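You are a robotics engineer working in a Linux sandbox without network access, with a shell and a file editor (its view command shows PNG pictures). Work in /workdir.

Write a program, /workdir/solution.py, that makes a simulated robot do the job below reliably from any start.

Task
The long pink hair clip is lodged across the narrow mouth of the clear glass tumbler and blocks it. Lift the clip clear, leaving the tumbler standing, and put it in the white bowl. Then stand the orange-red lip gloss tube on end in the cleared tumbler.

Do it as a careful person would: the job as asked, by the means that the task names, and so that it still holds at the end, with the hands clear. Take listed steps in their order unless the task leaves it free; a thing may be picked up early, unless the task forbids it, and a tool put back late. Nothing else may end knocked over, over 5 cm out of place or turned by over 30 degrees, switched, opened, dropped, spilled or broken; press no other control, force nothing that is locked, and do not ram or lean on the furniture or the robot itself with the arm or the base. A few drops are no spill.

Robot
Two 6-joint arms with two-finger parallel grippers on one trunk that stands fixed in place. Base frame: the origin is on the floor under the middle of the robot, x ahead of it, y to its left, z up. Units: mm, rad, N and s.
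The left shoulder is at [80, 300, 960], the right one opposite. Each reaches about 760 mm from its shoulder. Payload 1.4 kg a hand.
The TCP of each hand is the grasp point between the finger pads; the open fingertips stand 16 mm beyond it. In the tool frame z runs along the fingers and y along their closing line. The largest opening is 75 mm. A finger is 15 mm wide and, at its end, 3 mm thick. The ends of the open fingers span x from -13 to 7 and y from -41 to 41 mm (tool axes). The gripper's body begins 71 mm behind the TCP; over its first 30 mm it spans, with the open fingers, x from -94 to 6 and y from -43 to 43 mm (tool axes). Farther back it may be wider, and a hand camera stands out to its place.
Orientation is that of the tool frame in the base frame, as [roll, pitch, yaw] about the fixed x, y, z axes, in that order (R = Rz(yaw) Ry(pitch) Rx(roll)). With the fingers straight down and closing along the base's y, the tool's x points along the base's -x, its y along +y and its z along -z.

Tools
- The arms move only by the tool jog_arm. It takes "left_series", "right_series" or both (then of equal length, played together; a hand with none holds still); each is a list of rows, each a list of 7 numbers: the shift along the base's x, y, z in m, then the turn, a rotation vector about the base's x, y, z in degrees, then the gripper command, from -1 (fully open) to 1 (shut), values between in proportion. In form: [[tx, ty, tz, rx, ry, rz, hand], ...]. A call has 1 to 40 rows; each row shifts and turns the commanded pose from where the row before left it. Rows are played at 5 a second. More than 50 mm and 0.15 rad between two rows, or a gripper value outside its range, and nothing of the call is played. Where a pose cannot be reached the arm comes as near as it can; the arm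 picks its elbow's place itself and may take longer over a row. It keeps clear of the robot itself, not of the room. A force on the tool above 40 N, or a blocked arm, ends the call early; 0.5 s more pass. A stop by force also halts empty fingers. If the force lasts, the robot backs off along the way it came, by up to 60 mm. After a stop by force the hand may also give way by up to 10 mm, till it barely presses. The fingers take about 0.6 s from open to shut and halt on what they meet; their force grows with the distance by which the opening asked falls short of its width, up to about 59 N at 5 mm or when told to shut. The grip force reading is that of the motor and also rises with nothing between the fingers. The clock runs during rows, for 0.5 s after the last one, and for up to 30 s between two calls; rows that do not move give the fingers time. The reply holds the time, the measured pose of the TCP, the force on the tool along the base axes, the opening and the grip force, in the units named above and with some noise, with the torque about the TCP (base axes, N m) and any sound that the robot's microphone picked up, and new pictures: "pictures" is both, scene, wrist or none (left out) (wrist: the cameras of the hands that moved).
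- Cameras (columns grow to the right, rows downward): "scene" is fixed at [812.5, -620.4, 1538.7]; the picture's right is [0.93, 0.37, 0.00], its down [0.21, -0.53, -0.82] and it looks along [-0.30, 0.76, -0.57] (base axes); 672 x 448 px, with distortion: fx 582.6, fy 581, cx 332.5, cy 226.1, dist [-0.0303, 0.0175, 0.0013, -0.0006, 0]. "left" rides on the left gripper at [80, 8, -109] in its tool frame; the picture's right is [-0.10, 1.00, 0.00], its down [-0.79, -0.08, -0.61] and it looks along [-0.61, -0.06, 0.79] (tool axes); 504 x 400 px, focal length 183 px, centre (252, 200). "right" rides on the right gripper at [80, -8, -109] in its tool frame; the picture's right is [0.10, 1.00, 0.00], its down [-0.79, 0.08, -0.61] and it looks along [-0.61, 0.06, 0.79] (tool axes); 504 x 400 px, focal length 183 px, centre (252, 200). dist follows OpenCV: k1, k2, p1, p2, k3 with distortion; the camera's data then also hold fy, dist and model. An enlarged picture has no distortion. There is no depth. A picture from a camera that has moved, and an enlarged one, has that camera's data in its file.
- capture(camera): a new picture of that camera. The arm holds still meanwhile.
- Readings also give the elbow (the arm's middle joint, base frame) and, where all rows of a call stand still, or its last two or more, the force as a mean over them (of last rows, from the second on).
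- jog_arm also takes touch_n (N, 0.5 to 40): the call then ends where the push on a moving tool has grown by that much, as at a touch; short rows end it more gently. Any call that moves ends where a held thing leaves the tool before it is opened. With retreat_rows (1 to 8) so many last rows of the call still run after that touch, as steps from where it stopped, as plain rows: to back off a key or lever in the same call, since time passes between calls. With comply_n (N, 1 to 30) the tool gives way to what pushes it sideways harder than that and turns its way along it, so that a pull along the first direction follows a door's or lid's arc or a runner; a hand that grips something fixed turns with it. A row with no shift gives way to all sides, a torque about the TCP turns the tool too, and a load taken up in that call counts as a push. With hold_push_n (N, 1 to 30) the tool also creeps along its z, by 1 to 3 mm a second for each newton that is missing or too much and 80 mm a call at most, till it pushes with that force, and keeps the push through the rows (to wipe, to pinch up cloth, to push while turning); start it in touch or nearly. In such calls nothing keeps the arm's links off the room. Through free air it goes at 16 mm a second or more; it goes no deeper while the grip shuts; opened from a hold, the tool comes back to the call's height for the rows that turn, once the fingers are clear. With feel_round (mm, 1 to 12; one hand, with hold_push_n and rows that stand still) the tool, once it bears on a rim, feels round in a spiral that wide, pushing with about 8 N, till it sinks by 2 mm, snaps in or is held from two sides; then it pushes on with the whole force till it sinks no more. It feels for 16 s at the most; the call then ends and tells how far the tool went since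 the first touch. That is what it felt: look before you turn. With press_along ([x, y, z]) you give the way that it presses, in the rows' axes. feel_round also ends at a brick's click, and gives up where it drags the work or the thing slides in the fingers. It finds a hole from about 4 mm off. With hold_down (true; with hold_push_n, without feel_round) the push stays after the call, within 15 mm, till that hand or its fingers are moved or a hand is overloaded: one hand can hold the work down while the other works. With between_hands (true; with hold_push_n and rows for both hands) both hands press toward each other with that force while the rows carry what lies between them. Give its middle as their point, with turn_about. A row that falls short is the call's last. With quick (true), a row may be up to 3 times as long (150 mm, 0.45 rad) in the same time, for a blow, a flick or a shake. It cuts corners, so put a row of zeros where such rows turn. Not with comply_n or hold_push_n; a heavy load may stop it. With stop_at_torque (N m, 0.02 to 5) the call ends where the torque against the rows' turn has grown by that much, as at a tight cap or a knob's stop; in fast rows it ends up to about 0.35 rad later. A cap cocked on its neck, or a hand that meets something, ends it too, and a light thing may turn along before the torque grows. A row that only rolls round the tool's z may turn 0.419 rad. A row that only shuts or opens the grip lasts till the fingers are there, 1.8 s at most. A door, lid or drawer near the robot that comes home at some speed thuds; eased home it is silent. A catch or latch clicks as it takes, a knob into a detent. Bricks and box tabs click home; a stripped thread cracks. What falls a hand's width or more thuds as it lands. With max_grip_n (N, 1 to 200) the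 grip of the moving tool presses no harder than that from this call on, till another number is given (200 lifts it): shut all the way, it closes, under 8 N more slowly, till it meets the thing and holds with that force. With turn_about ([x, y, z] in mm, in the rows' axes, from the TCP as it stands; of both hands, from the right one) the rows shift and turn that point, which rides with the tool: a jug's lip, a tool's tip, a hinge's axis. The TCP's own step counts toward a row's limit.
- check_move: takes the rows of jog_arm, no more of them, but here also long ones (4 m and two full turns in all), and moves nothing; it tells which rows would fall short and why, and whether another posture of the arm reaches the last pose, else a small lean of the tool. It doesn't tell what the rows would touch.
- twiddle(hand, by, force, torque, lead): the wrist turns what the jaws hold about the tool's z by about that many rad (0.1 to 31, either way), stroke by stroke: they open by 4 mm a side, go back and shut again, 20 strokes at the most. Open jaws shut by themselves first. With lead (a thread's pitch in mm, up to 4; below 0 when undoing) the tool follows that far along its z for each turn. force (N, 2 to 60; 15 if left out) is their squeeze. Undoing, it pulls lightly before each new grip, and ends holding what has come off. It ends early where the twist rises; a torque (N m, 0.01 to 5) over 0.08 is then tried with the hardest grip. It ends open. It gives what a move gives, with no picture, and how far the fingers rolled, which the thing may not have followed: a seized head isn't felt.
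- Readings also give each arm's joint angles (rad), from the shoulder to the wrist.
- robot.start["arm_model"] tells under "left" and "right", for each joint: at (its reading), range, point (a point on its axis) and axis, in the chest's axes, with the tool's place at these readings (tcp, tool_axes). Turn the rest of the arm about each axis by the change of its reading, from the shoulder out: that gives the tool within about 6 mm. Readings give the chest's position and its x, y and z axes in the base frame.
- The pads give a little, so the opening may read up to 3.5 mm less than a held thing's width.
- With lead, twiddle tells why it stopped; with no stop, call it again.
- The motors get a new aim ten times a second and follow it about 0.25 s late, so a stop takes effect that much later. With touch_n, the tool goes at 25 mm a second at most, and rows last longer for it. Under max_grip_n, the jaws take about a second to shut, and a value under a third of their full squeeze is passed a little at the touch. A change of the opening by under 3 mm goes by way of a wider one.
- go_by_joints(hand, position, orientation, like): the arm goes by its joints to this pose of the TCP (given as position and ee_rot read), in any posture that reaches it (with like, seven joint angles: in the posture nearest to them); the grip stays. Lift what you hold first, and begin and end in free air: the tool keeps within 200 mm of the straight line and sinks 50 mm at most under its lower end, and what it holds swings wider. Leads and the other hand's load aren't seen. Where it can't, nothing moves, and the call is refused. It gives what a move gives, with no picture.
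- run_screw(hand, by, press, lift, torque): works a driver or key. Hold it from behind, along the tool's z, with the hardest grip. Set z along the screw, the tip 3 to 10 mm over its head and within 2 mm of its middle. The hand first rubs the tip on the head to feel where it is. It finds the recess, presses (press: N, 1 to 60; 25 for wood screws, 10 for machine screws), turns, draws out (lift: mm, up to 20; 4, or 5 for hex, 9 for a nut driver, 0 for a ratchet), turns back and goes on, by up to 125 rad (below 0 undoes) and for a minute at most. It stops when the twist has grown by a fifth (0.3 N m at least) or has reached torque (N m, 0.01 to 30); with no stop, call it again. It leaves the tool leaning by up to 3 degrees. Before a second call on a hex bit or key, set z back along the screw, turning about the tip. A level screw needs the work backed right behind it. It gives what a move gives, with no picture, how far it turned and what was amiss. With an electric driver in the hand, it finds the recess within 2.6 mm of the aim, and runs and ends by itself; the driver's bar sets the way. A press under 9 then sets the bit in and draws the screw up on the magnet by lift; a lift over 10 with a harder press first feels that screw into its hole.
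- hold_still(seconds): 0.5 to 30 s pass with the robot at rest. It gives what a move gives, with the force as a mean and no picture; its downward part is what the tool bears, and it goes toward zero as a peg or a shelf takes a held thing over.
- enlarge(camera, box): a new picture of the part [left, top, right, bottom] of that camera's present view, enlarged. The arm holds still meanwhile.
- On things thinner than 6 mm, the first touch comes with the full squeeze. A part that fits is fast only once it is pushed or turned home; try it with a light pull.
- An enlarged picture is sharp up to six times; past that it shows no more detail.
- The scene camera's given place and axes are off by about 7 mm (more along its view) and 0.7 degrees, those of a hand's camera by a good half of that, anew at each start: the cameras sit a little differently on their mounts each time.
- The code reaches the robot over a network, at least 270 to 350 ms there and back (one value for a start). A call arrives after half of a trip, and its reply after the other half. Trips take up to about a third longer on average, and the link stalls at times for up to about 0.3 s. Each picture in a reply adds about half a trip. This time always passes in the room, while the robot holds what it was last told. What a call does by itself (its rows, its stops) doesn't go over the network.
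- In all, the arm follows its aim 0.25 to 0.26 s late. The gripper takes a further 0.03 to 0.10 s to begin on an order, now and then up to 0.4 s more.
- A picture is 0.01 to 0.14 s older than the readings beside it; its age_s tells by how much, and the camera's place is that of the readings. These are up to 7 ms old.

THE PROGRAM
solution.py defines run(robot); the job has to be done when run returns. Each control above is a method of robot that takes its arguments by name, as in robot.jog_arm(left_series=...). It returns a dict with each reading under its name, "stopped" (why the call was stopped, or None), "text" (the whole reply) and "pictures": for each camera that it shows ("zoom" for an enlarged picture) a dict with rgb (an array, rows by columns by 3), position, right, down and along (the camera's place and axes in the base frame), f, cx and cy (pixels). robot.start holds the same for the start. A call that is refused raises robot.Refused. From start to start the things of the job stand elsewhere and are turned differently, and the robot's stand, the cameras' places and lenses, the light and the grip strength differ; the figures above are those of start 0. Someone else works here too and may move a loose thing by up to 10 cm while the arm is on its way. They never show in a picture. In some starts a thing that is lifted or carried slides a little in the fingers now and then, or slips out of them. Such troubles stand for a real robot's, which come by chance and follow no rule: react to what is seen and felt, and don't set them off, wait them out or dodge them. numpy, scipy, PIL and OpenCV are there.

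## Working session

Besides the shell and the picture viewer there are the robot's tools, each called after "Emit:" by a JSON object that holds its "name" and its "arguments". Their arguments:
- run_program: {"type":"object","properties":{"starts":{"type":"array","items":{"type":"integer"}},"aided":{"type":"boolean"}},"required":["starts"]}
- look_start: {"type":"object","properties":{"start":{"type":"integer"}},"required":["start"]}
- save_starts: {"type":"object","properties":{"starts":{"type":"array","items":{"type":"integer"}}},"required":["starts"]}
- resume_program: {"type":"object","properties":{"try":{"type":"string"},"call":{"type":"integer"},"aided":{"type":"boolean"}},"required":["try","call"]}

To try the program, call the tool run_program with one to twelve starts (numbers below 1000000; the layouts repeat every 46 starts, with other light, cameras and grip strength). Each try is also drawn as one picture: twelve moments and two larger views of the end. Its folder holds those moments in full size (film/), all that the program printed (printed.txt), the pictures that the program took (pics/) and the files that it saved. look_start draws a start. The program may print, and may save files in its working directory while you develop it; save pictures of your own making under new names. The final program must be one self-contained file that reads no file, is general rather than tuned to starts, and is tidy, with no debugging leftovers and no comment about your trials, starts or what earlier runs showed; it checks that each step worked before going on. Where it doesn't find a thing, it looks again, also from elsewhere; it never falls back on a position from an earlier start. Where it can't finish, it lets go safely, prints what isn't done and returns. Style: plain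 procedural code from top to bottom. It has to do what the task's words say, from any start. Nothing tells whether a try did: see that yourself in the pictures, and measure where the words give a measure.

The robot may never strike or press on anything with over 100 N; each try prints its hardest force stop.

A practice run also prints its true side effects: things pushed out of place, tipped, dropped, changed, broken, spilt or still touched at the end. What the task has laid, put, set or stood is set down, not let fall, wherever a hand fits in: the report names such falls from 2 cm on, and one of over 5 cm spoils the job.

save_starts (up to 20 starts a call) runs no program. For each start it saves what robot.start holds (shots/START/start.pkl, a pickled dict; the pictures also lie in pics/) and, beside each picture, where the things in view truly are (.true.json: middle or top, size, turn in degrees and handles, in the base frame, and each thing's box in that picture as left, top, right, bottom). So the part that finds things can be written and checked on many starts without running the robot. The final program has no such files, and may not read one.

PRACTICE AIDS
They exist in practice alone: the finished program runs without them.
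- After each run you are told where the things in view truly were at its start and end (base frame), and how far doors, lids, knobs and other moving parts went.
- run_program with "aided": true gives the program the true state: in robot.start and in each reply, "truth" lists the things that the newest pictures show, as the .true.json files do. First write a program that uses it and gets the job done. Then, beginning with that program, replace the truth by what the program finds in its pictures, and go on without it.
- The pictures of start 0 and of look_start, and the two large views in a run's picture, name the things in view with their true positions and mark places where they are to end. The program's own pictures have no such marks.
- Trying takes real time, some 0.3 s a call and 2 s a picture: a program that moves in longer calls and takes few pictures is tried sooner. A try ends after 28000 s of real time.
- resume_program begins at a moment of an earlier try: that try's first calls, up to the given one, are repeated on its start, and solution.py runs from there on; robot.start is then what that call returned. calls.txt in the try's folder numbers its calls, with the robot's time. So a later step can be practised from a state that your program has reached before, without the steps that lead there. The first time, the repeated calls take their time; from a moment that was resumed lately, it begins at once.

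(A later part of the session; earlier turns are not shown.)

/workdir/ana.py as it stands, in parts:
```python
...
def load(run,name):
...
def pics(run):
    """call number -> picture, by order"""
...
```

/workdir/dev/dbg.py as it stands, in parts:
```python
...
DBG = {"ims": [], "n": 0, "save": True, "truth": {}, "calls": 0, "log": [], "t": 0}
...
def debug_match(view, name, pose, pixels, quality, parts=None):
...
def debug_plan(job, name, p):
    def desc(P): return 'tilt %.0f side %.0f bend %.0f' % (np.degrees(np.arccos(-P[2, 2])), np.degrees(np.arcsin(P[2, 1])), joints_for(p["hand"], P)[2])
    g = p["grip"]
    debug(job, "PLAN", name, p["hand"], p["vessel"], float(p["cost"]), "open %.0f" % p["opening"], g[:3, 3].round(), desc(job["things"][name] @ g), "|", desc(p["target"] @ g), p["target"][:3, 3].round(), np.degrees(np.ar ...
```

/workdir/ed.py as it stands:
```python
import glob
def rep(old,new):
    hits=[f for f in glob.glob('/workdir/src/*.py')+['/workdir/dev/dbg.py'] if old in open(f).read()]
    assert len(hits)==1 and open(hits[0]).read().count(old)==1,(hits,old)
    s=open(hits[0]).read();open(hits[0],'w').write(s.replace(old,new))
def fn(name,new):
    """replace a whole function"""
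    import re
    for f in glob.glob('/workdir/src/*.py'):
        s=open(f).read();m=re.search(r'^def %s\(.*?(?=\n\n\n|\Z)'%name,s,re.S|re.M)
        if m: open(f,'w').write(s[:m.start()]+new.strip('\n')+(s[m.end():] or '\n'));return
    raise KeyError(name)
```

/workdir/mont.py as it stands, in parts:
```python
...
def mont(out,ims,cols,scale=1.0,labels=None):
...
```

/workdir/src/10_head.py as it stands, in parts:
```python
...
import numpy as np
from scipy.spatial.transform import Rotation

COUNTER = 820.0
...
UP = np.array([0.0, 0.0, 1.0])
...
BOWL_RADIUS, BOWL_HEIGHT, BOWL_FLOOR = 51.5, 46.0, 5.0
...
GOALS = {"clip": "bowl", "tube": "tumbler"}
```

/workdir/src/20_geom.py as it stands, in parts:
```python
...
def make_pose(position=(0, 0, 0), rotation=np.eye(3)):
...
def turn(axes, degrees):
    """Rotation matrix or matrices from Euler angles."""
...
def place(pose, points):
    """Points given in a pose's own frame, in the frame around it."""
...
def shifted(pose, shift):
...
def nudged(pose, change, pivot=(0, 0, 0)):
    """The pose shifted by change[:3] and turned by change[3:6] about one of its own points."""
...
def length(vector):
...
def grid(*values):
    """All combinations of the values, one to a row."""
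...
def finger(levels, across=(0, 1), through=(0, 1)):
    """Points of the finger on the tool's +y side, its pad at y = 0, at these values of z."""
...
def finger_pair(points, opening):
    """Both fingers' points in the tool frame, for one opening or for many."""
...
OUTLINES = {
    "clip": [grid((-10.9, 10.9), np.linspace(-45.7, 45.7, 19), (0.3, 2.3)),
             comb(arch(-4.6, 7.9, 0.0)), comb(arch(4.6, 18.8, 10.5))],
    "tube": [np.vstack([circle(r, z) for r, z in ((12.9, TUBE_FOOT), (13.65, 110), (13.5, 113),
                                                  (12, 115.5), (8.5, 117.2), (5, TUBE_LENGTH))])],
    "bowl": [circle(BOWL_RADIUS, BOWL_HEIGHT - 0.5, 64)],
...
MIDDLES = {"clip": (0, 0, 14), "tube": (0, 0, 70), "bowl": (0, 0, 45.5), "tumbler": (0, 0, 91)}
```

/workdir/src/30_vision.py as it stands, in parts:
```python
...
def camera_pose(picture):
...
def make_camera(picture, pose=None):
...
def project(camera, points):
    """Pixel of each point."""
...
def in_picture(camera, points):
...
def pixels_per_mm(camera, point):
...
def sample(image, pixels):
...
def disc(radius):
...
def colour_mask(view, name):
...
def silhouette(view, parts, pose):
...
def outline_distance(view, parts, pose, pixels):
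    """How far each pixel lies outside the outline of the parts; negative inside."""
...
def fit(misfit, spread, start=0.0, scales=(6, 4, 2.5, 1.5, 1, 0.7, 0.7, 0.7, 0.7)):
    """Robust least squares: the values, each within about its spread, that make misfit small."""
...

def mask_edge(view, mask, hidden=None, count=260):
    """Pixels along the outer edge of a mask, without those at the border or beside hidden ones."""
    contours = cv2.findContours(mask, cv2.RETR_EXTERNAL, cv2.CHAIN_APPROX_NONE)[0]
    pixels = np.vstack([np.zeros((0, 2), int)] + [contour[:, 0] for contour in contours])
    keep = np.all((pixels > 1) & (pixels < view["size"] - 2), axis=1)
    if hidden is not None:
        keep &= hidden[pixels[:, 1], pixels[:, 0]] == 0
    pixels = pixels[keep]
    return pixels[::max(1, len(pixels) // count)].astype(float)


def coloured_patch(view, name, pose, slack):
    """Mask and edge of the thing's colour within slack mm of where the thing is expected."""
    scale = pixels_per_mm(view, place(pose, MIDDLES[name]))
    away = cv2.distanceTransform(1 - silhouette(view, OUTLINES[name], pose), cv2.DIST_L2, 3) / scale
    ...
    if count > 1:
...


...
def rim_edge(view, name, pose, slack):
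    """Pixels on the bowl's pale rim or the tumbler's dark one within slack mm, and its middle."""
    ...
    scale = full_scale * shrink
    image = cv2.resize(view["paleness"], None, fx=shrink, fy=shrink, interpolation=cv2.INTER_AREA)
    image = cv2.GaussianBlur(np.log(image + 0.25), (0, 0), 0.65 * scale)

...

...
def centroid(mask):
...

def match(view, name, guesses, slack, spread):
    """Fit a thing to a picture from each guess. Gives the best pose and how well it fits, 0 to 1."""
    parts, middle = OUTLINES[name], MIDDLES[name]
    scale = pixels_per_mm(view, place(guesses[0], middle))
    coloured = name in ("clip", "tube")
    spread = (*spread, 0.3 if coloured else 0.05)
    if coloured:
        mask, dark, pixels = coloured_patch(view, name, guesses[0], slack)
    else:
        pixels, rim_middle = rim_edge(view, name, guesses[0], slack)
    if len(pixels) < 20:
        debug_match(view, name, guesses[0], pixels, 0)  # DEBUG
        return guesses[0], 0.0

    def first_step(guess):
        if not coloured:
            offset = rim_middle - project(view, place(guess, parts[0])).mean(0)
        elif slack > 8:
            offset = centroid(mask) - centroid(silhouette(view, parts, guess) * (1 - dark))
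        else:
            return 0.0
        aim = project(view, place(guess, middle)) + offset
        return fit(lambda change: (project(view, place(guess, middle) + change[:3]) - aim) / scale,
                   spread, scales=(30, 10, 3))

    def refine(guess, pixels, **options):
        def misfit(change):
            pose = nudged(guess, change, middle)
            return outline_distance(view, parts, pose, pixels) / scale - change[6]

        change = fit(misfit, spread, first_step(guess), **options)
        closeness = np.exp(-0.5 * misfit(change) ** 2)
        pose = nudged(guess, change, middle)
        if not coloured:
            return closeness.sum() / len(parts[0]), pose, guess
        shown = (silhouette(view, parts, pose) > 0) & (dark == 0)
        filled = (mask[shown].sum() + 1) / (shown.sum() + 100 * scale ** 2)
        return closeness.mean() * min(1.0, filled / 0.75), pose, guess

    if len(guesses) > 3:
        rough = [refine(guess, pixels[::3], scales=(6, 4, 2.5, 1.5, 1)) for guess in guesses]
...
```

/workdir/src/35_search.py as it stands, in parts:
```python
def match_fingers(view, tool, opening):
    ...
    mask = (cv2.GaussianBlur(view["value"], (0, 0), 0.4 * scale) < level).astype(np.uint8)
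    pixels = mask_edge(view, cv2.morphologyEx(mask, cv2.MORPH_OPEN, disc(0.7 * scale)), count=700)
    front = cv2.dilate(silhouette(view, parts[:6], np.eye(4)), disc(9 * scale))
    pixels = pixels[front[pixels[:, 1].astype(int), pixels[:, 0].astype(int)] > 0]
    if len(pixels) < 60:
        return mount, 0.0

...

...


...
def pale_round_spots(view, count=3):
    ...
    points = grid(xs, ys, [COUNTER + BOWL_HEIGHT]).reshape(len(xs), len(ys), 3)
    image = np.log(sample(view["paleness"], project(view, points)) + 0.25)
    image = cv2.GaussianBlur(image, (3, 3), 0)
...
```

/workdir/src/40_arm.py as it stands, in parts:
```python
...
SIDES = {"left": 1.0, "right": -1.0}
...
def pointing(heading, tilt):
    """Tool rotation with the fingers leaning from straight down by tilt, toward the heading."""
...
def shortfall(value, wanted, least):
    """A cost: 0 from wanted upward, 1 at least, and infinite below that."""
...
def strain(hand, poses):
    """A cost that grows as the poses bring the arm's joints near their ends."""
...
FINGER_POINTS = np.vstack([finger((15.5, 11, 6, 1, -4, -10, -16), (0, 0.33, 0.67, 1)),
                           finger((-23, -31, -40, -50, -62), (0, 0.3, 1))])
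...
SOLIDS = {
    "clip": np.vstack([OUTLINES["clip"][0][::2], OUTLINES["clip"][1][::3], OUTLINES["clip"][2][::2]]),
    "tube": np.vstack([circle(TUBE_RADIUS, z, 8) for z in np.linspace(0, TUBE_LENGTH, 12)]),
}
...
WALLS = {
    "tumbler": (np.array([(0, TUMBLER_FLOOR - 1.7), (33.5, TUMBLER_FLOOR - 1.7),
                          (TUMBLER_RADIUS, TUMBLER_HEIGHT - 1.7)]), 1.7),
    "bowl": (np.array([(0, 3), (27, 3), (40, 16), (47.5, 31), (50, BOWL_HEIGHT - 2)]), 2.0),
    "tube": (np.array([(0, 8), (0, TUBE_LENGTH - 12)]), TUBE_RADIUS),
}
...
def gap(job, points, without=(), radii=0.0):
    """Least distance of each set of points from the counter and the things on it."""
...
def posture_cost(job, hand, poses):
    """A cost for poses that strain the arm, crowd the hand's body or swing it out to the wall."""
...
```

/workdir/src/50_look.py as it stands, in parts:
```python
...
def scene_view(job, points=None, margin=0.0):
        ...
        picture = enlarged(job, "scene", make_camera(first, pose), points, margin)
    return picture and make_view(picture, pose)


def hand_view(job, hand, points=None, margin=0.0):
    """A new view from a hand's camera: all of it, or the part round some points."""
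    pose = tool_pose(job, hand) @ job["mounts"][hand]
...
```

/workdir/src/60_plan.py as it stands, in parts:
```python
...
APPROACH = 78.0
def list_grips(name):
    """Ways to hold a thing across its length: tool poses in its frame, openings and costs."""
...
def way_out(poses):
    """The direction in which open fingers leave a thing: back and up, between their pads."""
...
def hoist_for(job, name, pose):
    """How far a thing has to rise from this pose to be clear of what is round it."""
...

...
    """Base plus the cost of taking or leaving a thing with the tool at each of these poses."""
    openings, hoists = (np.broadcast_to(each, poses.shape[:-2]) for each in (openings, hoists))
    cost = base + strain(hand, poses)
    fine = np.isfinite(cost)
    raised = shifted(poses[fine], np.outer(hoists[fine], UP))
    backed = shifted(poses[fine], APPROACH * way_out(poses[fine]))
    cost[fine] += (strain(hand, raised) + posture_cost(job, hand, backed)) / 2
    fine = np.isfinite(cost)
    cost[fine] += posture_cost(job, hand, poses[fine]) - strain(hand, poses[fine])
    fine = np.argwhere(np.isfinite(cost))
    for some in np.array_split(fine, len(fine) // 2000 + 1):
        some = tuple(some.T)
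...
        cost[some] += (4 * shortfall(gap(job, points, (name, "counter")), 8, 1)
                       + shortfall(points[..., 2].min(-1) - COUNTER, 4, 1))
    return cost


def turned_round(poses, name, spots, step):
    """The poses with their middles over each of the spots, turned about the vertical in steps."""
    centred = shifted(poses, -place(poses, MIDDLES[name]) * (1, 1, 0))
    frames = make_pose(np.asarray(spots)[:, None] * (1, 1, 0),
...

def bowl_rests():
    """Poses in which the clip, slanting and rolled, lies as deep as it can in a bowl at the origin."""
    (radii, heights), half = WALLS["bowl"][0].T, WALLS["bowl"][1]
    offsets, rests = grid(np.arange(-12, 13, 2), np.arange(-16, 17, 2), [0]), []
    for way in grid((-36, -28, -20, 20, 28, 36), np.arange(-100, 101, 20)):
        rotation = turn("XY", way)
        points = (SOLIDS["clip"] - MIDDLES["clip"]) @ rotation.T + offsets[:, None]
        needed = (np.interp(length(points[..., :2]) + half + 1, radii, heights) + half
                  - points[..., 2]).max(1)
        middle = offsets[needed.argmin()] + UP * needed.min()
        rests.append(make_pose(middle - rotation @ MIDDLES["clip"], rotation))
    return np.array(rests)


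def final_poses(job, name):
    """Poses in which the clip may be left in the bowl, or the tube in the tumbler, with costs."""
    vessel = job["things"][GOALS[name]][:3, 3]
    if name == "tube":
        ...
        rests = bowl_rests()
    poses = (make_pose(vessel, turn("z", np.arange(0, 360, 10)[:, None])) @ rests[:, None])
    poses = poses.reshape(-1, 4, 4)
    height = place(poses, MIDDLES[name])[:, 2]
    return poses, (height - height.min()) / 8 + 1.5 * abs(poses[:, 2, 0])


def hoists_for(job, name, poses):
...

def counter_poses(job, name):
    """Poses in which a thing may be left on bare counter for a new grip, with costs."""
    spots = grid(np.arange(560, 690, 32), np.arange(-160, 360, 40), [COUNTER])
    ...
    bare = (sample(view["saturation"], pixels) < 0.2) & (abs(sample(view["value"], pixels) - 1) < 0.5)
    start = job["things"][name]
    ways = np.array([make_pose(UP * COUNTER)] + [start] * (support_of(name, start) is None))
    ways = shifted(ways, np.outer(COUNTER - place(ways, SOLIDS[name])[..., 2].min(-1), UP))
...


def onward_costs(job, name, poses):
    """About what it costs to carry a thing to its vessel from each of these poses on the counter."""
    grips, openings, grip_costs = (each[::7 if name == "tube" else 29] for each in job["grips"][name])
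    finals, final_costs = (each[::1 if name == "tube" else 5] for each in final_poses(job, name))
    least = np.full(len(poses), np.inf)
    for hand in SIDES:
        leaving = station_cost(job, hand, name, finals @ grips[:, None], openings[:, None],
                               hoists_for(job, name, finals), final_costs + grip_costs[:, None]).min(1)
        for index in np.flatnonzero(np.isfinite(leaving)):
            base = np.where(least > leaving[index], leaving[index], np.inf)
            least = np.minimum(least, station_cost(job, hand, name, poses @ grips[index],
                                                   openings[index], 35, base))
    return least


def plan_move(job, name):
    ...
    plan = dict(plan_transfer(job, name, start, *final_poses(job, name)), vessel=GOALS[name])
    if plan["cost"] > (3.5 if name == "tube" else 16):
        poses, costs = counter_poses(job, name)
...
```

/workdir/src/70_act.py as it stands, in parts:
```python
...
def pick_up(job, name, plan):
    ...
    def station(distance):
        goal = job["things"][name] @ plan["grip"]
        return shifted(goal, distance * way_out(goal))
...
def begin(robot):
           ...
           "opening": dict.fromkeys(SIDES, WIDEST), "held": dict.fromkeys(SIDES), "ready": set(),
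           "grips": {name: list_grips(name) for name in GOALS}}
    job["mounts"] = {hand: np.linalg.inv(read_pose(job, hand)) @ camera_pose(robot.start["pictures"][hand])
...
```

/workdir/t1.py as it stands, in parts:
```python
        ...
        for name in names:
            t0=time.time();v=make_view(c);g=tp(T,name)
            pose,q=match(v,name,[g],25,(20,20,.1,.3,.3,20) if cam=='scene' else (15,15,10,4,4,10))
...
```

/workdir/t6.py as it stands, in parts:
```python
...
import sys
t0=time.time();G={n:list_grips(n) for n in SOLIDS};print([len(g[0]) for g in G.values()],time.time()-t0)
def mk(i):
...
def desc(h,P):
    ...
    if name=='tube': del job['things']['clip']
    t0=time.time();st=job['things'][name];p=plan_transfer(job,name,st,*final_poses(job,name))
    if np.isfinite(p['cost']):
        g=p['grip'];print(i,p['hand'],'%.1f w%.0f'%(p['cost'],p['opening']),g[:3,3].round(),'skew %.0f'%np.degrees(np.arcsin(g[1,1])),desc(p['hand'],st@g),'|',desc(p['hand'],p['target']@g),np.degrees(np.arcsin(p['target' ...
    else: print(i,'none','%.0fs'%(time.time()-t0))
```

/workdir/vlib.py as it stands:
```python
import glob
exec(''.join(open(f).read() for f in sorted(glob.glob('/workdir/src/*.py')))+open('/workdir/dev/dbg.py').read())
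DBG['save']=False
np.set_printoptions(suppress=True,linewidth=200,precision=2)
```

```bash
cd /workdir && python3 - <<'E'
from ed import *
fn('make_view','''
def make_view(picture, pose, greys):
    """A camera with its picture as hue, saturation and value, the counter being grey of value 1.

    greys gathers the colours in which this camera has shown the counter so far.
    """
    view = make_camera(picture, pose)
    rgb = cv2.GaussianBlur(np.asarray(picture["rgb"], np.float32), (0, 0), 0.8)
    spots = grid(np.arange(520, 900, 6), np.arange(-300, 500, 6), [COUNTER])
    spots = spots[in_picture(view, spots) & (length(spots - pose[:3, 3]) < 2.5 * (pose[2, 3] - COUNTER))]
    colours = sample(rgb, project(view, spots)) if len(spots) > 200 else rgb[::8, ::8].reshape(-1, 3)
    colours = colours[(np.ptp(colours, axis=1) < 0.27 * colours.max(1)) & (colours.max(1) > 72)]
    grey = np.median(colours, 0) if len(colours) > 20 else np.full(3, 100.0)
    if len(spots) > 200 and len(colours) > 100:
        greys.append(grey)
    rgb = (rgb / np.mean(greys or [grey], 0)).astype(np.float32)
    hue, saturation, value = cv2.split(cv2.cvtColor(rgb, cv2.COLOR_RGB2HSV))
    view.update(hue=(hue + 180) % 360 - 180, saturation=saturation, value=value, colour=rgb)
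    view["rgb"] = picture["rgb"]  # DEBUG
    return view
''')
rep('cv2.resize(view["paleness"], None','cv2.resize(view["colour"].min(2), None')
rep('sample(view["paleness"],','sample(view["colour"].min(2),')
rep('''margin)
    return picture and make_view(picture, pose)


def hand_view''','''margin)
    return picture and make_view(picture, pose, job["greys"]["scene"])


def hand_view''')
rep('return picture and make_view(picture, pose)\n','return picture and make_view(picture, pose, job["greys"][hand])\n')
rep('''           "grips":''','''           "greys": {source: [] for source in ("scene", *SIDES)},
           "grips":''')
fn('coloured_patch','''
def distance_from(mask):
    return cv2.distanceTransform((mask == 0).astype(np.uint8), cv2.DIST_L2, 5)


def coloured_patch(view, name, pose, slack):
    """The thing's colour within slack mm of where the thing is expected.

    Gives its mask, the mask of what is too dark to tell, and the pixels of its sharp outer edge.
    """
    scale = pixels_per_mm(view, place(pose, MIDDLES[name]))
    beyond = distance_from(silhouette(view, OUTLINES[name], pose)) > slack * scale
    mask = cv2.morphologyEx(colour_mask(view, name), cv2.MORPH_OPEN, disc(0.4 * scale))
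    mask = cv2.morphologyEx(mask * ~beyond, cv2.MORPH_CLOSE, disc(1.5 * scale))
    mask = cv2.morphologyEx(mask, cv2.MORPH_OPEN, disc(1.2 * scale))
    if mask.any():
        labels = cv2.connectedComponents((distance_from(mask) < 8 * scale).astype(np.uint8))[1]
        cluster = labels == np.bincount(labels[mask > 0]).argmax()
        mask, beyond = mask * cluster, beyond | (distance_from(~cluster) > 10.5 * scale)
    dark = ((view["value"] < 0.5) & (mask == 0)).astype(np.uint8)
    dark = cv2.morphologyEx(dark, cv2.MORPH_OPEN, disc(1.3 * scale))
    dark = cv2.dilate(dark, disc(1 + 0.8 * scale))
    contrast = cv2.morphologyEx(view["colour"], cv2.MORPH_GRADIENT, disc(1 + 0.4 * scale))
    unsure = dark | cv2.dilate(beyond.astype(np.uint8), disc(1)) | (length(contrast) < 0.22)
    return mask, dark, mask_edge(view, mask, unsure)
''')
fn('mask_edge','''
def mask_edge(view, mask, hidden):
    """Pixels along the outer edge of a mask, without those at the border and the hidden ones."""
    contours = cv2.findContours(mask, cv2.RETR_EXTERNAL, cv2.CHAIN_APPROX_NONE)[0]
    pixels = np.vstack([np.zeros((0, 2), int)] + [contour[:, 0] for contour in contours])
    inside = np.all((pixels > 1) & (pixels < view["size"] - 2), axis=1)
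    return pixels[inside & (hidden[pixels[:, 1], pixels[:, 0]] == 0)]


def thinned(pixels, count):
    return pixels[::max(1, len(pixels) // count)]
''')
rep('''    pixels = mask_edge(view, cv2.morphologyEx(mask, cv2.MORPH_OPEN, disc(0.7 * scale)), count=700)
    front = cv2.dilate(silhouette(view, parts[:6], np.eye(4)), disc(9 * scale))
    pixels = pixels[front[pixels[:, 1].astype(int), pixels[:, 0].astype(int)] > 0]
''','''    mask = cv2.morphologyEx(mask, cv2.MORPH_OPEN, disc(0.7 * scale))
    beyond = distance_from(silhouette(view, parts[:6], np.eye(4))) > 9 * scale
    pixels = thinned(mask_edge(view, mask, beyond), 400)
''')
fn('match','''
def match(view, name, guesses, slack, spread):
    """Fit a thing to a picture from each guess. Gives the best pose and how well it fits, 0 to 1."""
    parts, middle = OUTLINES[name], MIDDLES[name]
    scale = pixels_per_mm(view, place(guesses[0], middle))
    coloured = name in GOALS
    spread = np.array([*spread, 0.3 if coloured else 0.05])
    if coloured:
        mask, dark, edge = coloured_patch(view, name, guesses[0], slack)
    else:
        edge, rim_middle = rim_edge(view, name, guesses[0], slack)
    if len(edge) < 20:
        debug_match(view, name, guesses[0], edge, 0)  # DEBUG
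        return guesses[0], 0.0
    edge_tree = KDTree(edge)

    def centred(guess):
        if coloured:
            offset = centroid(mask) - centroid(silhouette(view, parts, guess) * (1 - dark))
        else:
            offset = rim_middle - project(view, place(guess, parts[0])).mean(0)
        aim = project(view, place(guess, middle)) + offset
        return fit(lambda change: (project(view, place(guess, middle) + change[:3]) - aim) / scale,
                   spread, scales=(30, 10, 3))

    def agreement(pose):
        if not coloured:
            misses = outline_distance(view, parts, pose, edge) / scale
            return np.exp(-0.5 * misses ** 2).sum() / len(parts[0])
        shape = silhouette(view, parts, pose)
        misses = edge_tree.query(mask_edge(view, shape, dark))[0] / (1.2 * scale)
        shown = (shape > 0) & (dark == 0)
        filled = mask[shown].sum() / (shown.sum() + 1)
        return np.exp(-0.5 * misses ** 2).sum() / max(len(misses), 90 * scale) * min(1, filled / 0.6)

    def refine(guess, start, count, **options):
        def misfit(change):
            pose = nudged(guess, change, middle)
            return outline_distance(view, parts, pose, thinned(edge, count)) / scale - change[6]

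        change = fit(misfit, spread, start, **options)
        far_fetched = 0.002 * ((change / spread)[:6] ** 2).sum()
        return agreement(nudged(guess, change, middle)) - far_fetched, guess, change

    trials = [(guess, centred(guess)) for guess in guesses] + [(guesses[0], 0.0)] * coloured
    if len(trials) > 3:
        rough = [refine(*trial, 90, scales=(6, 4, 2.5, 1.5, 1)) for trial in trials]
        trials = [result[1:] for result in sorted(rough, key=lambda result: -result[0])[:3]]
    quality, guess, change = max((refine(*trial, 260) for trial in trials), key=lambda result: result[0])
    debug_match(view, name, nudged(guess, change, middle), thinned(edge, 260), quality)  # DEBUG
    return nudged(guess, change, middle), float(quality)
''')
rep('from scipy.spatial.transform','from scipy.spatial import KDTree\nfrom scipy.spatial.transform')
E
cat > replay.py <<'E'
from t1 import *
import sys
def records(r):
    run='runs/%s_start%s'%tuple(r.split('_',1));L,P=pics(run);M=pickle.load(open(run+'/matches.pkl','rb'))
    greys={k:[] for k in('scene','left','right')}
    for n,cam,c in P:
        ms=[m for m in M if m['call']==n]
        v=make_view(c,camera_pose(c),greys[cam])
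        for m in ms: yield dict(v,pose=m['pose']),m,cam,{t['name']:t for t in L[n][2].get('truth',[])}
if __name__=='__main__':
    keep=[]
    for r in sys.argv[2:]:
        o=r+': '
        for v,m,cam,T in records(r):
            if m['name'] not in sys.argv[1] or m['n']>45: continue
            pose,q=match(v,m['name'],m['guesses'],m['slack'],m['spread'])
            d=length(place(pose,MIDDLES[m['name']])-place(m['out'][0],MIDDLES[m['name']]))
            o+='%d%s%s %d>%d%s| '%(m['n'],m['name'][0],cam[0],100*m['out'][1],100*q,' d%.0f '%d if d>3 else '')
            if q<0.72 or d>5: keep.append(DBG['ims'][-1])
        print(o)
    mont('v/a.png',keep[:48],8,0.45)
E
python3 replay.py clip,tube 007_0 008_9 008_13 008_32
```

```text
007_0: 2ts 97>93| 3cs 86>88| 7cl 86>86| 9cl 87>88| 10cl 83>81| 12cl 53>41| 13cl 45>37 d33 | 15cl 63>46| 16cl 64>48| 20cl 87>88| 22tr 98>95| 23tr 98>95| 24tr 90>91| 26tr 95>92| 27tr 97>95| 28tr 97>95| 32tr 98>96| 34tl 98>97| 35tl 98>97| 36tl 97>96| 38tl 98>97| 40tl 98>95| 44tl 93>92| 
008_9: 4tl 98>97| 5cs 97>66| 10cl 52>86| 11cl 94>38 d114 | 12cl 32>32 d10 | 13cl 13>31 d44 | 14cl 42>8 d41 | 15cl 54>11 d31 | 16cl 57>12 d38 | 17cs 90>85| 18cl 56>87| 20cl 91>86| 21cl 94>89| 23cl 54>49| 24cl 80>71 d9 | 26cl 85>56| 29cl 93>89| 31tl 98>90| 32tl 84>87| 33tl 88>88| 35tl 83>85| 37tl 80>67| 38tl 85>70| 40tl 82>72| 41tl 86>73| 43tl 85>74| 
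008_13: 2ts 94>95| 3cs 86>79| 7cl 48>84| 8cl 5>1 d20 | 9cl 8>6 d5 | 10cl 45>33 d12 | 11cl 50>25 d51 | 12cs 83>86| 13cl 49>84| 14cl 4>1 d56 | 15cl 6>4 d16 | 16cl 60>41 d9 | 17cl 29>27 d25 | 18cl 25>32 d10 | 19cs 86>79| 
008_32: 2ts 97>97| 3cs 92>93| 7cl 86>81| 9cl 89>87| 10cl 91>82| 12cl 34>30 d4 | 13cl 85>86| 14cl 28>29| 15cl 82>70| 17cl 34>40| 18cl 49>47 d5 | 21cl 42>47 d4 | 22cl 53>40| 23cl 51>45 d14 | 24cl 46>45 d13 | 25cl 47>56 d9 | 26cl 53>46 d8 | 27cl 48>50 d41 | 28cl 61>60 d7 | 29cl 50>50 d14 | 30cl 72>66 d5 | 31cl 58>53 d6 | 32cl 52>51 d4 | 33cl 52>62 d4 | 35tr 96>92| 36tr 98>98| 37tr 84>82| 39tr 74>71| 40tr 67>84| 41tr 88>90| 44tr 98>95| 
```

View /workdir/v/a.png

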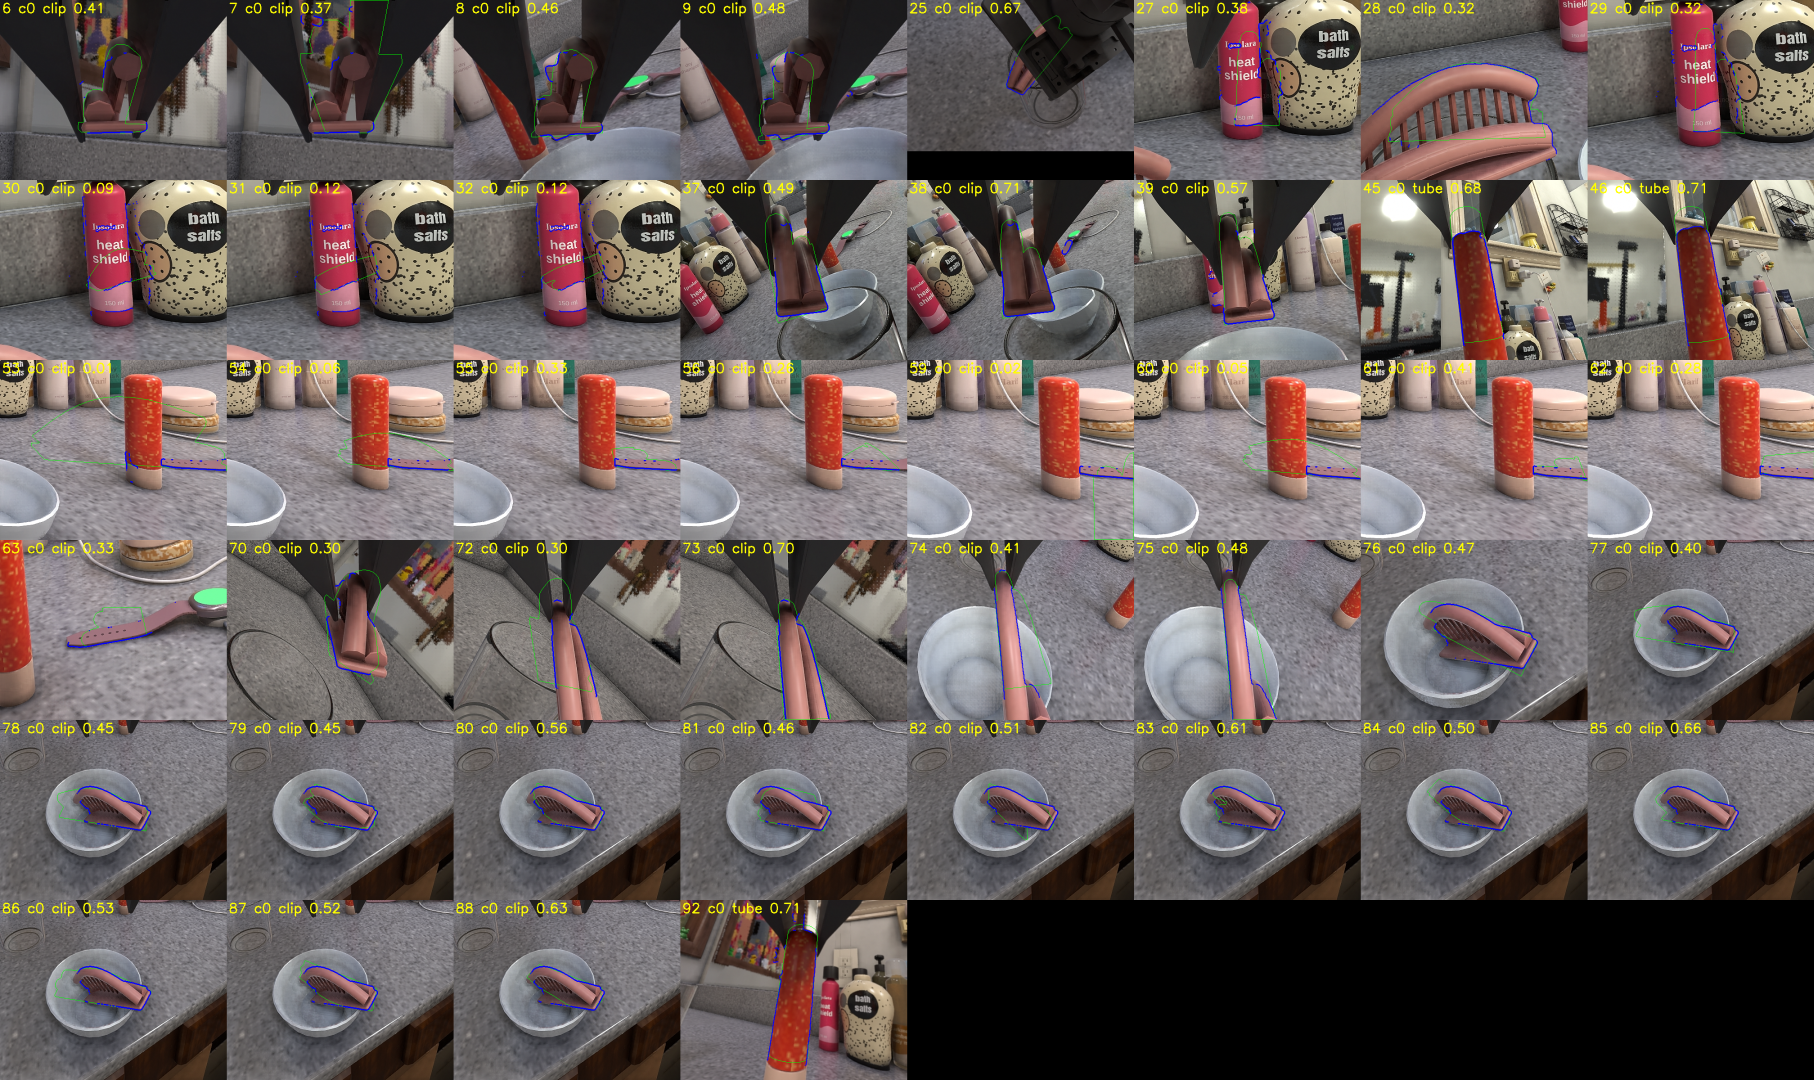

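```bash
cd /workdir && python3 - <<'E'
from ed import *
fn('list_grips','''
def straddle(name, around, pitch, skew, flip, along, bite):
    """Tool poses in a thing's frame with a finger on each side of it, and its width between them.

    The fingers come from the side given by around, lean along the thing by pitch, stand askew to
    it by skew, meet it at the place along its length and reach past its middle line by bite.
    """
    frame = turn("YZ", np.column_stack([around, skew]))
    rotation = turn("x", pitch[:, None]) @ pointing(90 + flip, 0)
    overhang = -(rotation[:, 2] @ finger([15.5]).T).min(1)
    position = np.outer(along, (0, 1, 0)) + frame[..., 2] * (overhang - bite)[:, None]
    lengthwise = make_pose(MIDDLES[name]) if name == "clip" else make_pose(rotation=turn("x", 90))
    poses = lengthwise @ make_pose(position, frame @ rotation)
    x, y, z = np.moveaxis(place(np.linalg.inv(poses), SOLIDS[name]), -1, 0)
    between = np.where((x < 12) & (z < 20) & (x > z - 45), y, 0)
    low, high = between.min(1), between.max(1)
    return shifted(poses, poses[:, :3, 1] * ((low + high) / 2)[:, None]), high - low


def clip_grips():
    """Grips on the clip. They reach well past its plate: held by its combs alone, it falls open."""
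    def plate_edge(around):
        return np.maximum(14 * np.cos(np.radians(around)) - 11 * abs(np.sin(np.radians(around))), 0)

    common = (np.arange(-85, 86, 10), (0, 180), (-22, -11, 0, 11, 22))
    from_above = grid(np.arange(-52.5, 53, 7.5), (-14, -7, 0, 7, 14), (14, 9), *common)
    on_the_counter = grid([0], [0], [-1], *common)
    from_elsewhere = grid((70, 90, 110, 160, 180, 200, 250, 270, 290), [0], (8, 14), *common)
    around, skew, past, pitch, flip, along = np.vstack([from_above, on_the_counter, from_elsewhere]).T
    squared = np.where(around < 60, 0, np.round(around / 90) * 90)
    poses, width = straddle("clip", around, pitch, skew, flip, along, plate_edge(around) + past)
    holds, _ = straddle("clip", squared, pitch, 0 * skew, flip, along, plate_edge(squared) + past)
    cost = (((around - squared) / 22) ** 2 + (skew / 12) ** 2 + (along / 22) ** 2 + (pitch / 70) ** 6
            + (14 - past) / 3.5 + 3 * (around > 60))
    return {"pose": poses, "hold": holds, "cost": cost,
            "opening": width + 22 - np.minimum(abs(around - squared), 45) / 4}


def tube_grips():
    """Grips on the tube, best near its top, so that the fingers stay above the tumbler's rim."""
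    options = grid(np.arange(0, 360, 10), np.arange(-60, 61, 5), [0], (0, 180), (65, 90, 98), (9, 17))
    poses, width = straddle("tube", *options.T)
    pitch, along, bite = options[:, (1, 4, 5)].T
    return {"pose": poses, "hold": poses, "opening": width + 26,
            "cost": (98 - along) / 30 + (17 - bite) / 5 + abs(pitch + 35) / 60}
''')
fn('bowl_rests','''
def bowl_rests():
    """Poses of the clip slanting into a bowl at the origin, one end over the rim, or just above that."""
    (radii, heights), half = WALLS["bowl"][0].T, WALLS["bowl"][1]
    rests = []
    for slant, roll in grid((-40, -31, -22, -12, 12, 22, 31, 40), (-90, -60, -30, -15, 0, 15, 30, 60, 90)):
        rotation = turn("XY", (slant, roll))
        offsets = grid(np.arange(-8, 9, 2), [8 * np.sign(slant)], [0])
        points = (SOLIDS["clip"] - MIDDLES["clip"]) @ rotation.T + offsets[:, None]
        radius = length(points[..., :2])
        under = np.where(radius < BOWL_RADIUS + 2, np.interp(radius + half, radii, heights) + half, 0)
        needed = (under - points[..., 2]).max(1)
        middle = offsets[needed.argmin()] + UP * needed.min()
        rests += [make_pose(middle + UP * above - rotation @ MIDDLES["clip"], rotation)
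                  for above in ((0, 7, 14) if abs(slant) == 31 else (0, 7))]
    return np.array(rests)
''')
rep('return poses, (height - height.min()) / 8 + 1.5 * abs(poses[:, 2, 0])','return poses, (height - height.min()) / 5 + 2 * abs(poses[:, 2, 0])')
rep('np.arange(0, 360, 10)[:, None])) @ rests[:, None])','np.arange(0, 360, 10)[:, None])) @ rests[:, None])')
fn('plan_transfer','''
def plan_transfer(job, name, start, targets, target_costs):
    """The cheapest hand, grip and target for carrying a thing from one pose to one of several."""
    grips, hoists, best = job["grips"][name], hoists_for(job, name, targets), {"cost": np.inf}
    for hand in SIDES:
        taking = station_cost(job, hand, name, start @ grips["pose"], grips["opening"],
                              hoist_for(job, name, start), grips["cost"])
        order = np.argsort(taking)[:np.isfinite(taking).sum()]
        order = order[np.sort(np.unique(grips["hold"][order].round(2), True, axis=0)[1])]
        for some in np.array_split(order, len(order) // 20 + 1):
            base = taking[some, None] + target_costs
            total = station_cost(job, hand, name, targets @ grips["hold"][some, None], 44, hoists,
                                 np.where(base < best["cost"], base, np.inf))
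            if total.min(initial=np.inf) < best["cost"]:
                row, column = np.unravel_index(total.argmin(), total.shape)
                best = {key: values[some[row]] for key, values in grips.items()}
                best.update(cost=total.min(), hand=hand, target=targets[column])
    return best
''')
fn('station_cost','''
def station_cost(job, hand, name, poses, openings, hoists, base):
    """Base plus the cost of taking or leaving a thing with the tool at each of these poses."""
    openings, hoists, cost = (np.broadcast_to(each, poses.shape[:-2]).astype(float)
                              for each in (openings, hoists, base))

    def on_the_way(some):
        raised = shifted(poses[some], np.outer(hoists[some], UP))
        backed = shifted(poses[some], APPROACH * way_out(poses[some]))
        return (strain(hand, raised) + posture_cost(job, hand, backed)) / 2

    def fingers(some):
        points = place(poses[some], finger_pair(FINGER_POINTS, openings[some]))
        return (7 * shortfall(gap(job, points, (name, "counter")), 8, -1.2)
                + shortfall(points[..., 2].min(-1) - COUNTER, 3, 0))

    for extra in (lambda some: posture_cost(job, hand, poses[some]), on_the_way, fingers):
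        left = np.argwhere(np.isfinite(cost))
        for some in np.array_split(left, len(left) // 3000 + 1):
            cost[tuple(some.T)] += extra(tuple(some.T))
    return cost
''')
fn('onward_costs','''
def onward_costs(job, name, poses):
    """About what it costs to carry a thing to its vessel from each of these poses on the counter."""
    grips = {key: values[::7 if name == "tube" else 59] for key, values in job["grips"][name].items()}
    finals, final_costs = (each[::1 if name == "tube" else 7] for each in final_poses(job, name))
    least = np.full(len(poses), np.inf)
    for hand in SIDES:
        leaving = station_cost(job, hand, name, finals @ grips["hold"][:, None], 44,
                               hoists_for(job, name, finals), final_costs).min(1) + grips["cost"]
        for index in np.flatnonzero(np.isfinite(leaving)):
            base = np.where(leaving[index] < least, leaving[index], np.inf)
            least = np.minimum(least, station_cost(job, hand, name, poses @ grips["pose"][index],
                                                   grips["opening"][index], 35, base))
    return least
''')
rep('def counter_poses(job, name):','def counter_poses(job, name, start):')
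rep('''    start = job["things"][name]
    ways =''','    ways =')
rep('counter_poses(job, name)\n','counter_poses(job, name, start)\n')
rep('(3.5 if name == "tube" else 16)','(3.5 if name == "tube" else 25)')
rep('{name: list_grips(name) for name in GOALS}','{"clip": clip_grips(), "tube": tube_grips()}')
rep('plan["grip"]','plan["pose"]')
rep('g = p["grip"]','g = p["pose"]');rep('desc(p["target"] @ g)','desc(p["target"] @ p["hold"])')
E
sed -i "s/G={n:list_grips(n) for n in SOLIDS};print(\[len(g\[0\])/G={'clip':clip_grips(),'tube':tube_grips()};print([len(g['pose'])/; s/g=p\['grip'\]/g=p['pose']/; s/p\['target'\]@g/p['target']@p['hold']/; s/,'%.0fs'%(time.time()-t0))$/,'h%.0f'%(place(p.get('target',st),MIDDLES[name])[2]-820),'%.0fs'%(time.time()-t0))/" t6.py; timeout 550 python3 t6.py clip 0 1 2 4 8 9 10 11 13 15 16 19 24 27 29 32 33 36 38
```

```text
[30420, 10800] 0.6145927906036377
0 left 6.1 w44 [  0. -11.  14.] skew 0 tilt  65 side   0 bend  42 | tilt  43 side   0 bend  51 [  0. -22.] h43 1s
1 left 10.2 w44 [-0. 11. 12.] skew -0 tilt  75 side   0 bend  84 | tilt  63 side   0 bend  37 [ 0. 12.] h58 1s
2 left 1.5 w44 [ 0. -0.  3.] skew -0 tilt  25 side   0 bend  44 | tilt  47 side   0 bend  81 [  0. -22.] h43 1s
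4 left 10.3 w42 [  0. -11.   4.] skew 0 tilt  36 side   8 bend  42 | tilt  74 side -58 bend  44 [58. 12.] h60 1s
8 left 5.1 w44 [  0. -11.   7.] skew 0 tilt  45 side   0 bend  75 | tilt  57 side   0 bend  33 [ 0. 12.] h51 1s
9 left 5.2 w49 [ 0. -0. 16.] skew -0 tilt  38 side  30 bend  37 | tilt  56 side   0 bend  43 [  0. -31.] h42 1s
10 left 7.7 w44 [-0. 11. 12.] skew -0 tilt  75 side   0 bend  28 | tilt  44 side   0 bend  45 [ 0. 31.] h42 1s
11 left 6.7 w40 [ 3. -0. 12.] skew -0 tilt  41 side -22 bend  46 | tilt  59 side  14 bend  30 [ 14. -22.] h53 1s
13 left 12.7 w59 [-9. -0. 19.] skew -0 tilt  90 side nan bend  78 | tilt  64 side  28 bend  32 [-53. -22.] h53 1s
15 left 11.3 w44 [-0. 11. 12.] skew -0 tilt  75 side   0 bend  65 | tilt  63 side   0 bend  24 [ 0. 12.] h58 1s
16 left 12.9 w59 [ 3.  0. 19.] skew 0 tilt  90 side  90 bend  46 | tilt  58 side  58 bend  31 [ 29. -12.] h61 1s
19 left 7.5 w42 [  1. -11.   9.] skew -0 tilt  26 side  -7 bend  41 | tilt  63 side -25 bend  28 [-25. -31.] h57 1s
24 left 7.2 w42 [ 4. -0. 15.] skew 0 tilt  49 side  38 bend  35 | tilt  57 side   0 bend  71 [ 0. 22.] h43 1s
27 left 10.9 w59 [ 2.  0. 19.] skew 0 tilt  90 side nan bend  33 | tilt  46 side  25 bend  48 [48. 31.] h43 1s
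29 left 4.2 w41 [ 1. -0.  9.] skew 0 tilt  38 side  30 bend  45 | tilt  47 side   0 bend  55 [ 0. 22.] h43 1s
32 left 10.1 w59 [ 2.  0. 19.] skew -0 tilt  90 side nan bend  43 | tilt  38 side -25 bend  54 [ 48. -31.] h43 1s
33 left 3.7 w41 [ 1. -0.  9.] skew -0 tilt  33 side -30 bend  38 | tilt  37 side   0 bend  49 [  0. -22.] h43 1s
36 left 5.0 w49 [ 3. -0. 11.] skew 0 tilt  45 side -30 bend  39 | tilt  47 side   0 bend  44 [ 0. 12.] h51 1s
38 left 9.5 w41 [ 0. -0.  6.] skew -0 tilt  21 side -15 bend  67 | tilt  57 side  53 bend  39 [53. 22.] h46 1s/workdir/t6.py:12: RuntimeWarning: invalid value encountered in arcsin
  j=joints_for(h,P);return 'tilt %3.0f side %3.0f bend %3.0f'%(np.degrees(np.arccos(-P[2,2])),np.degrees(np.arcsin(P[2,1])),j[2])
```

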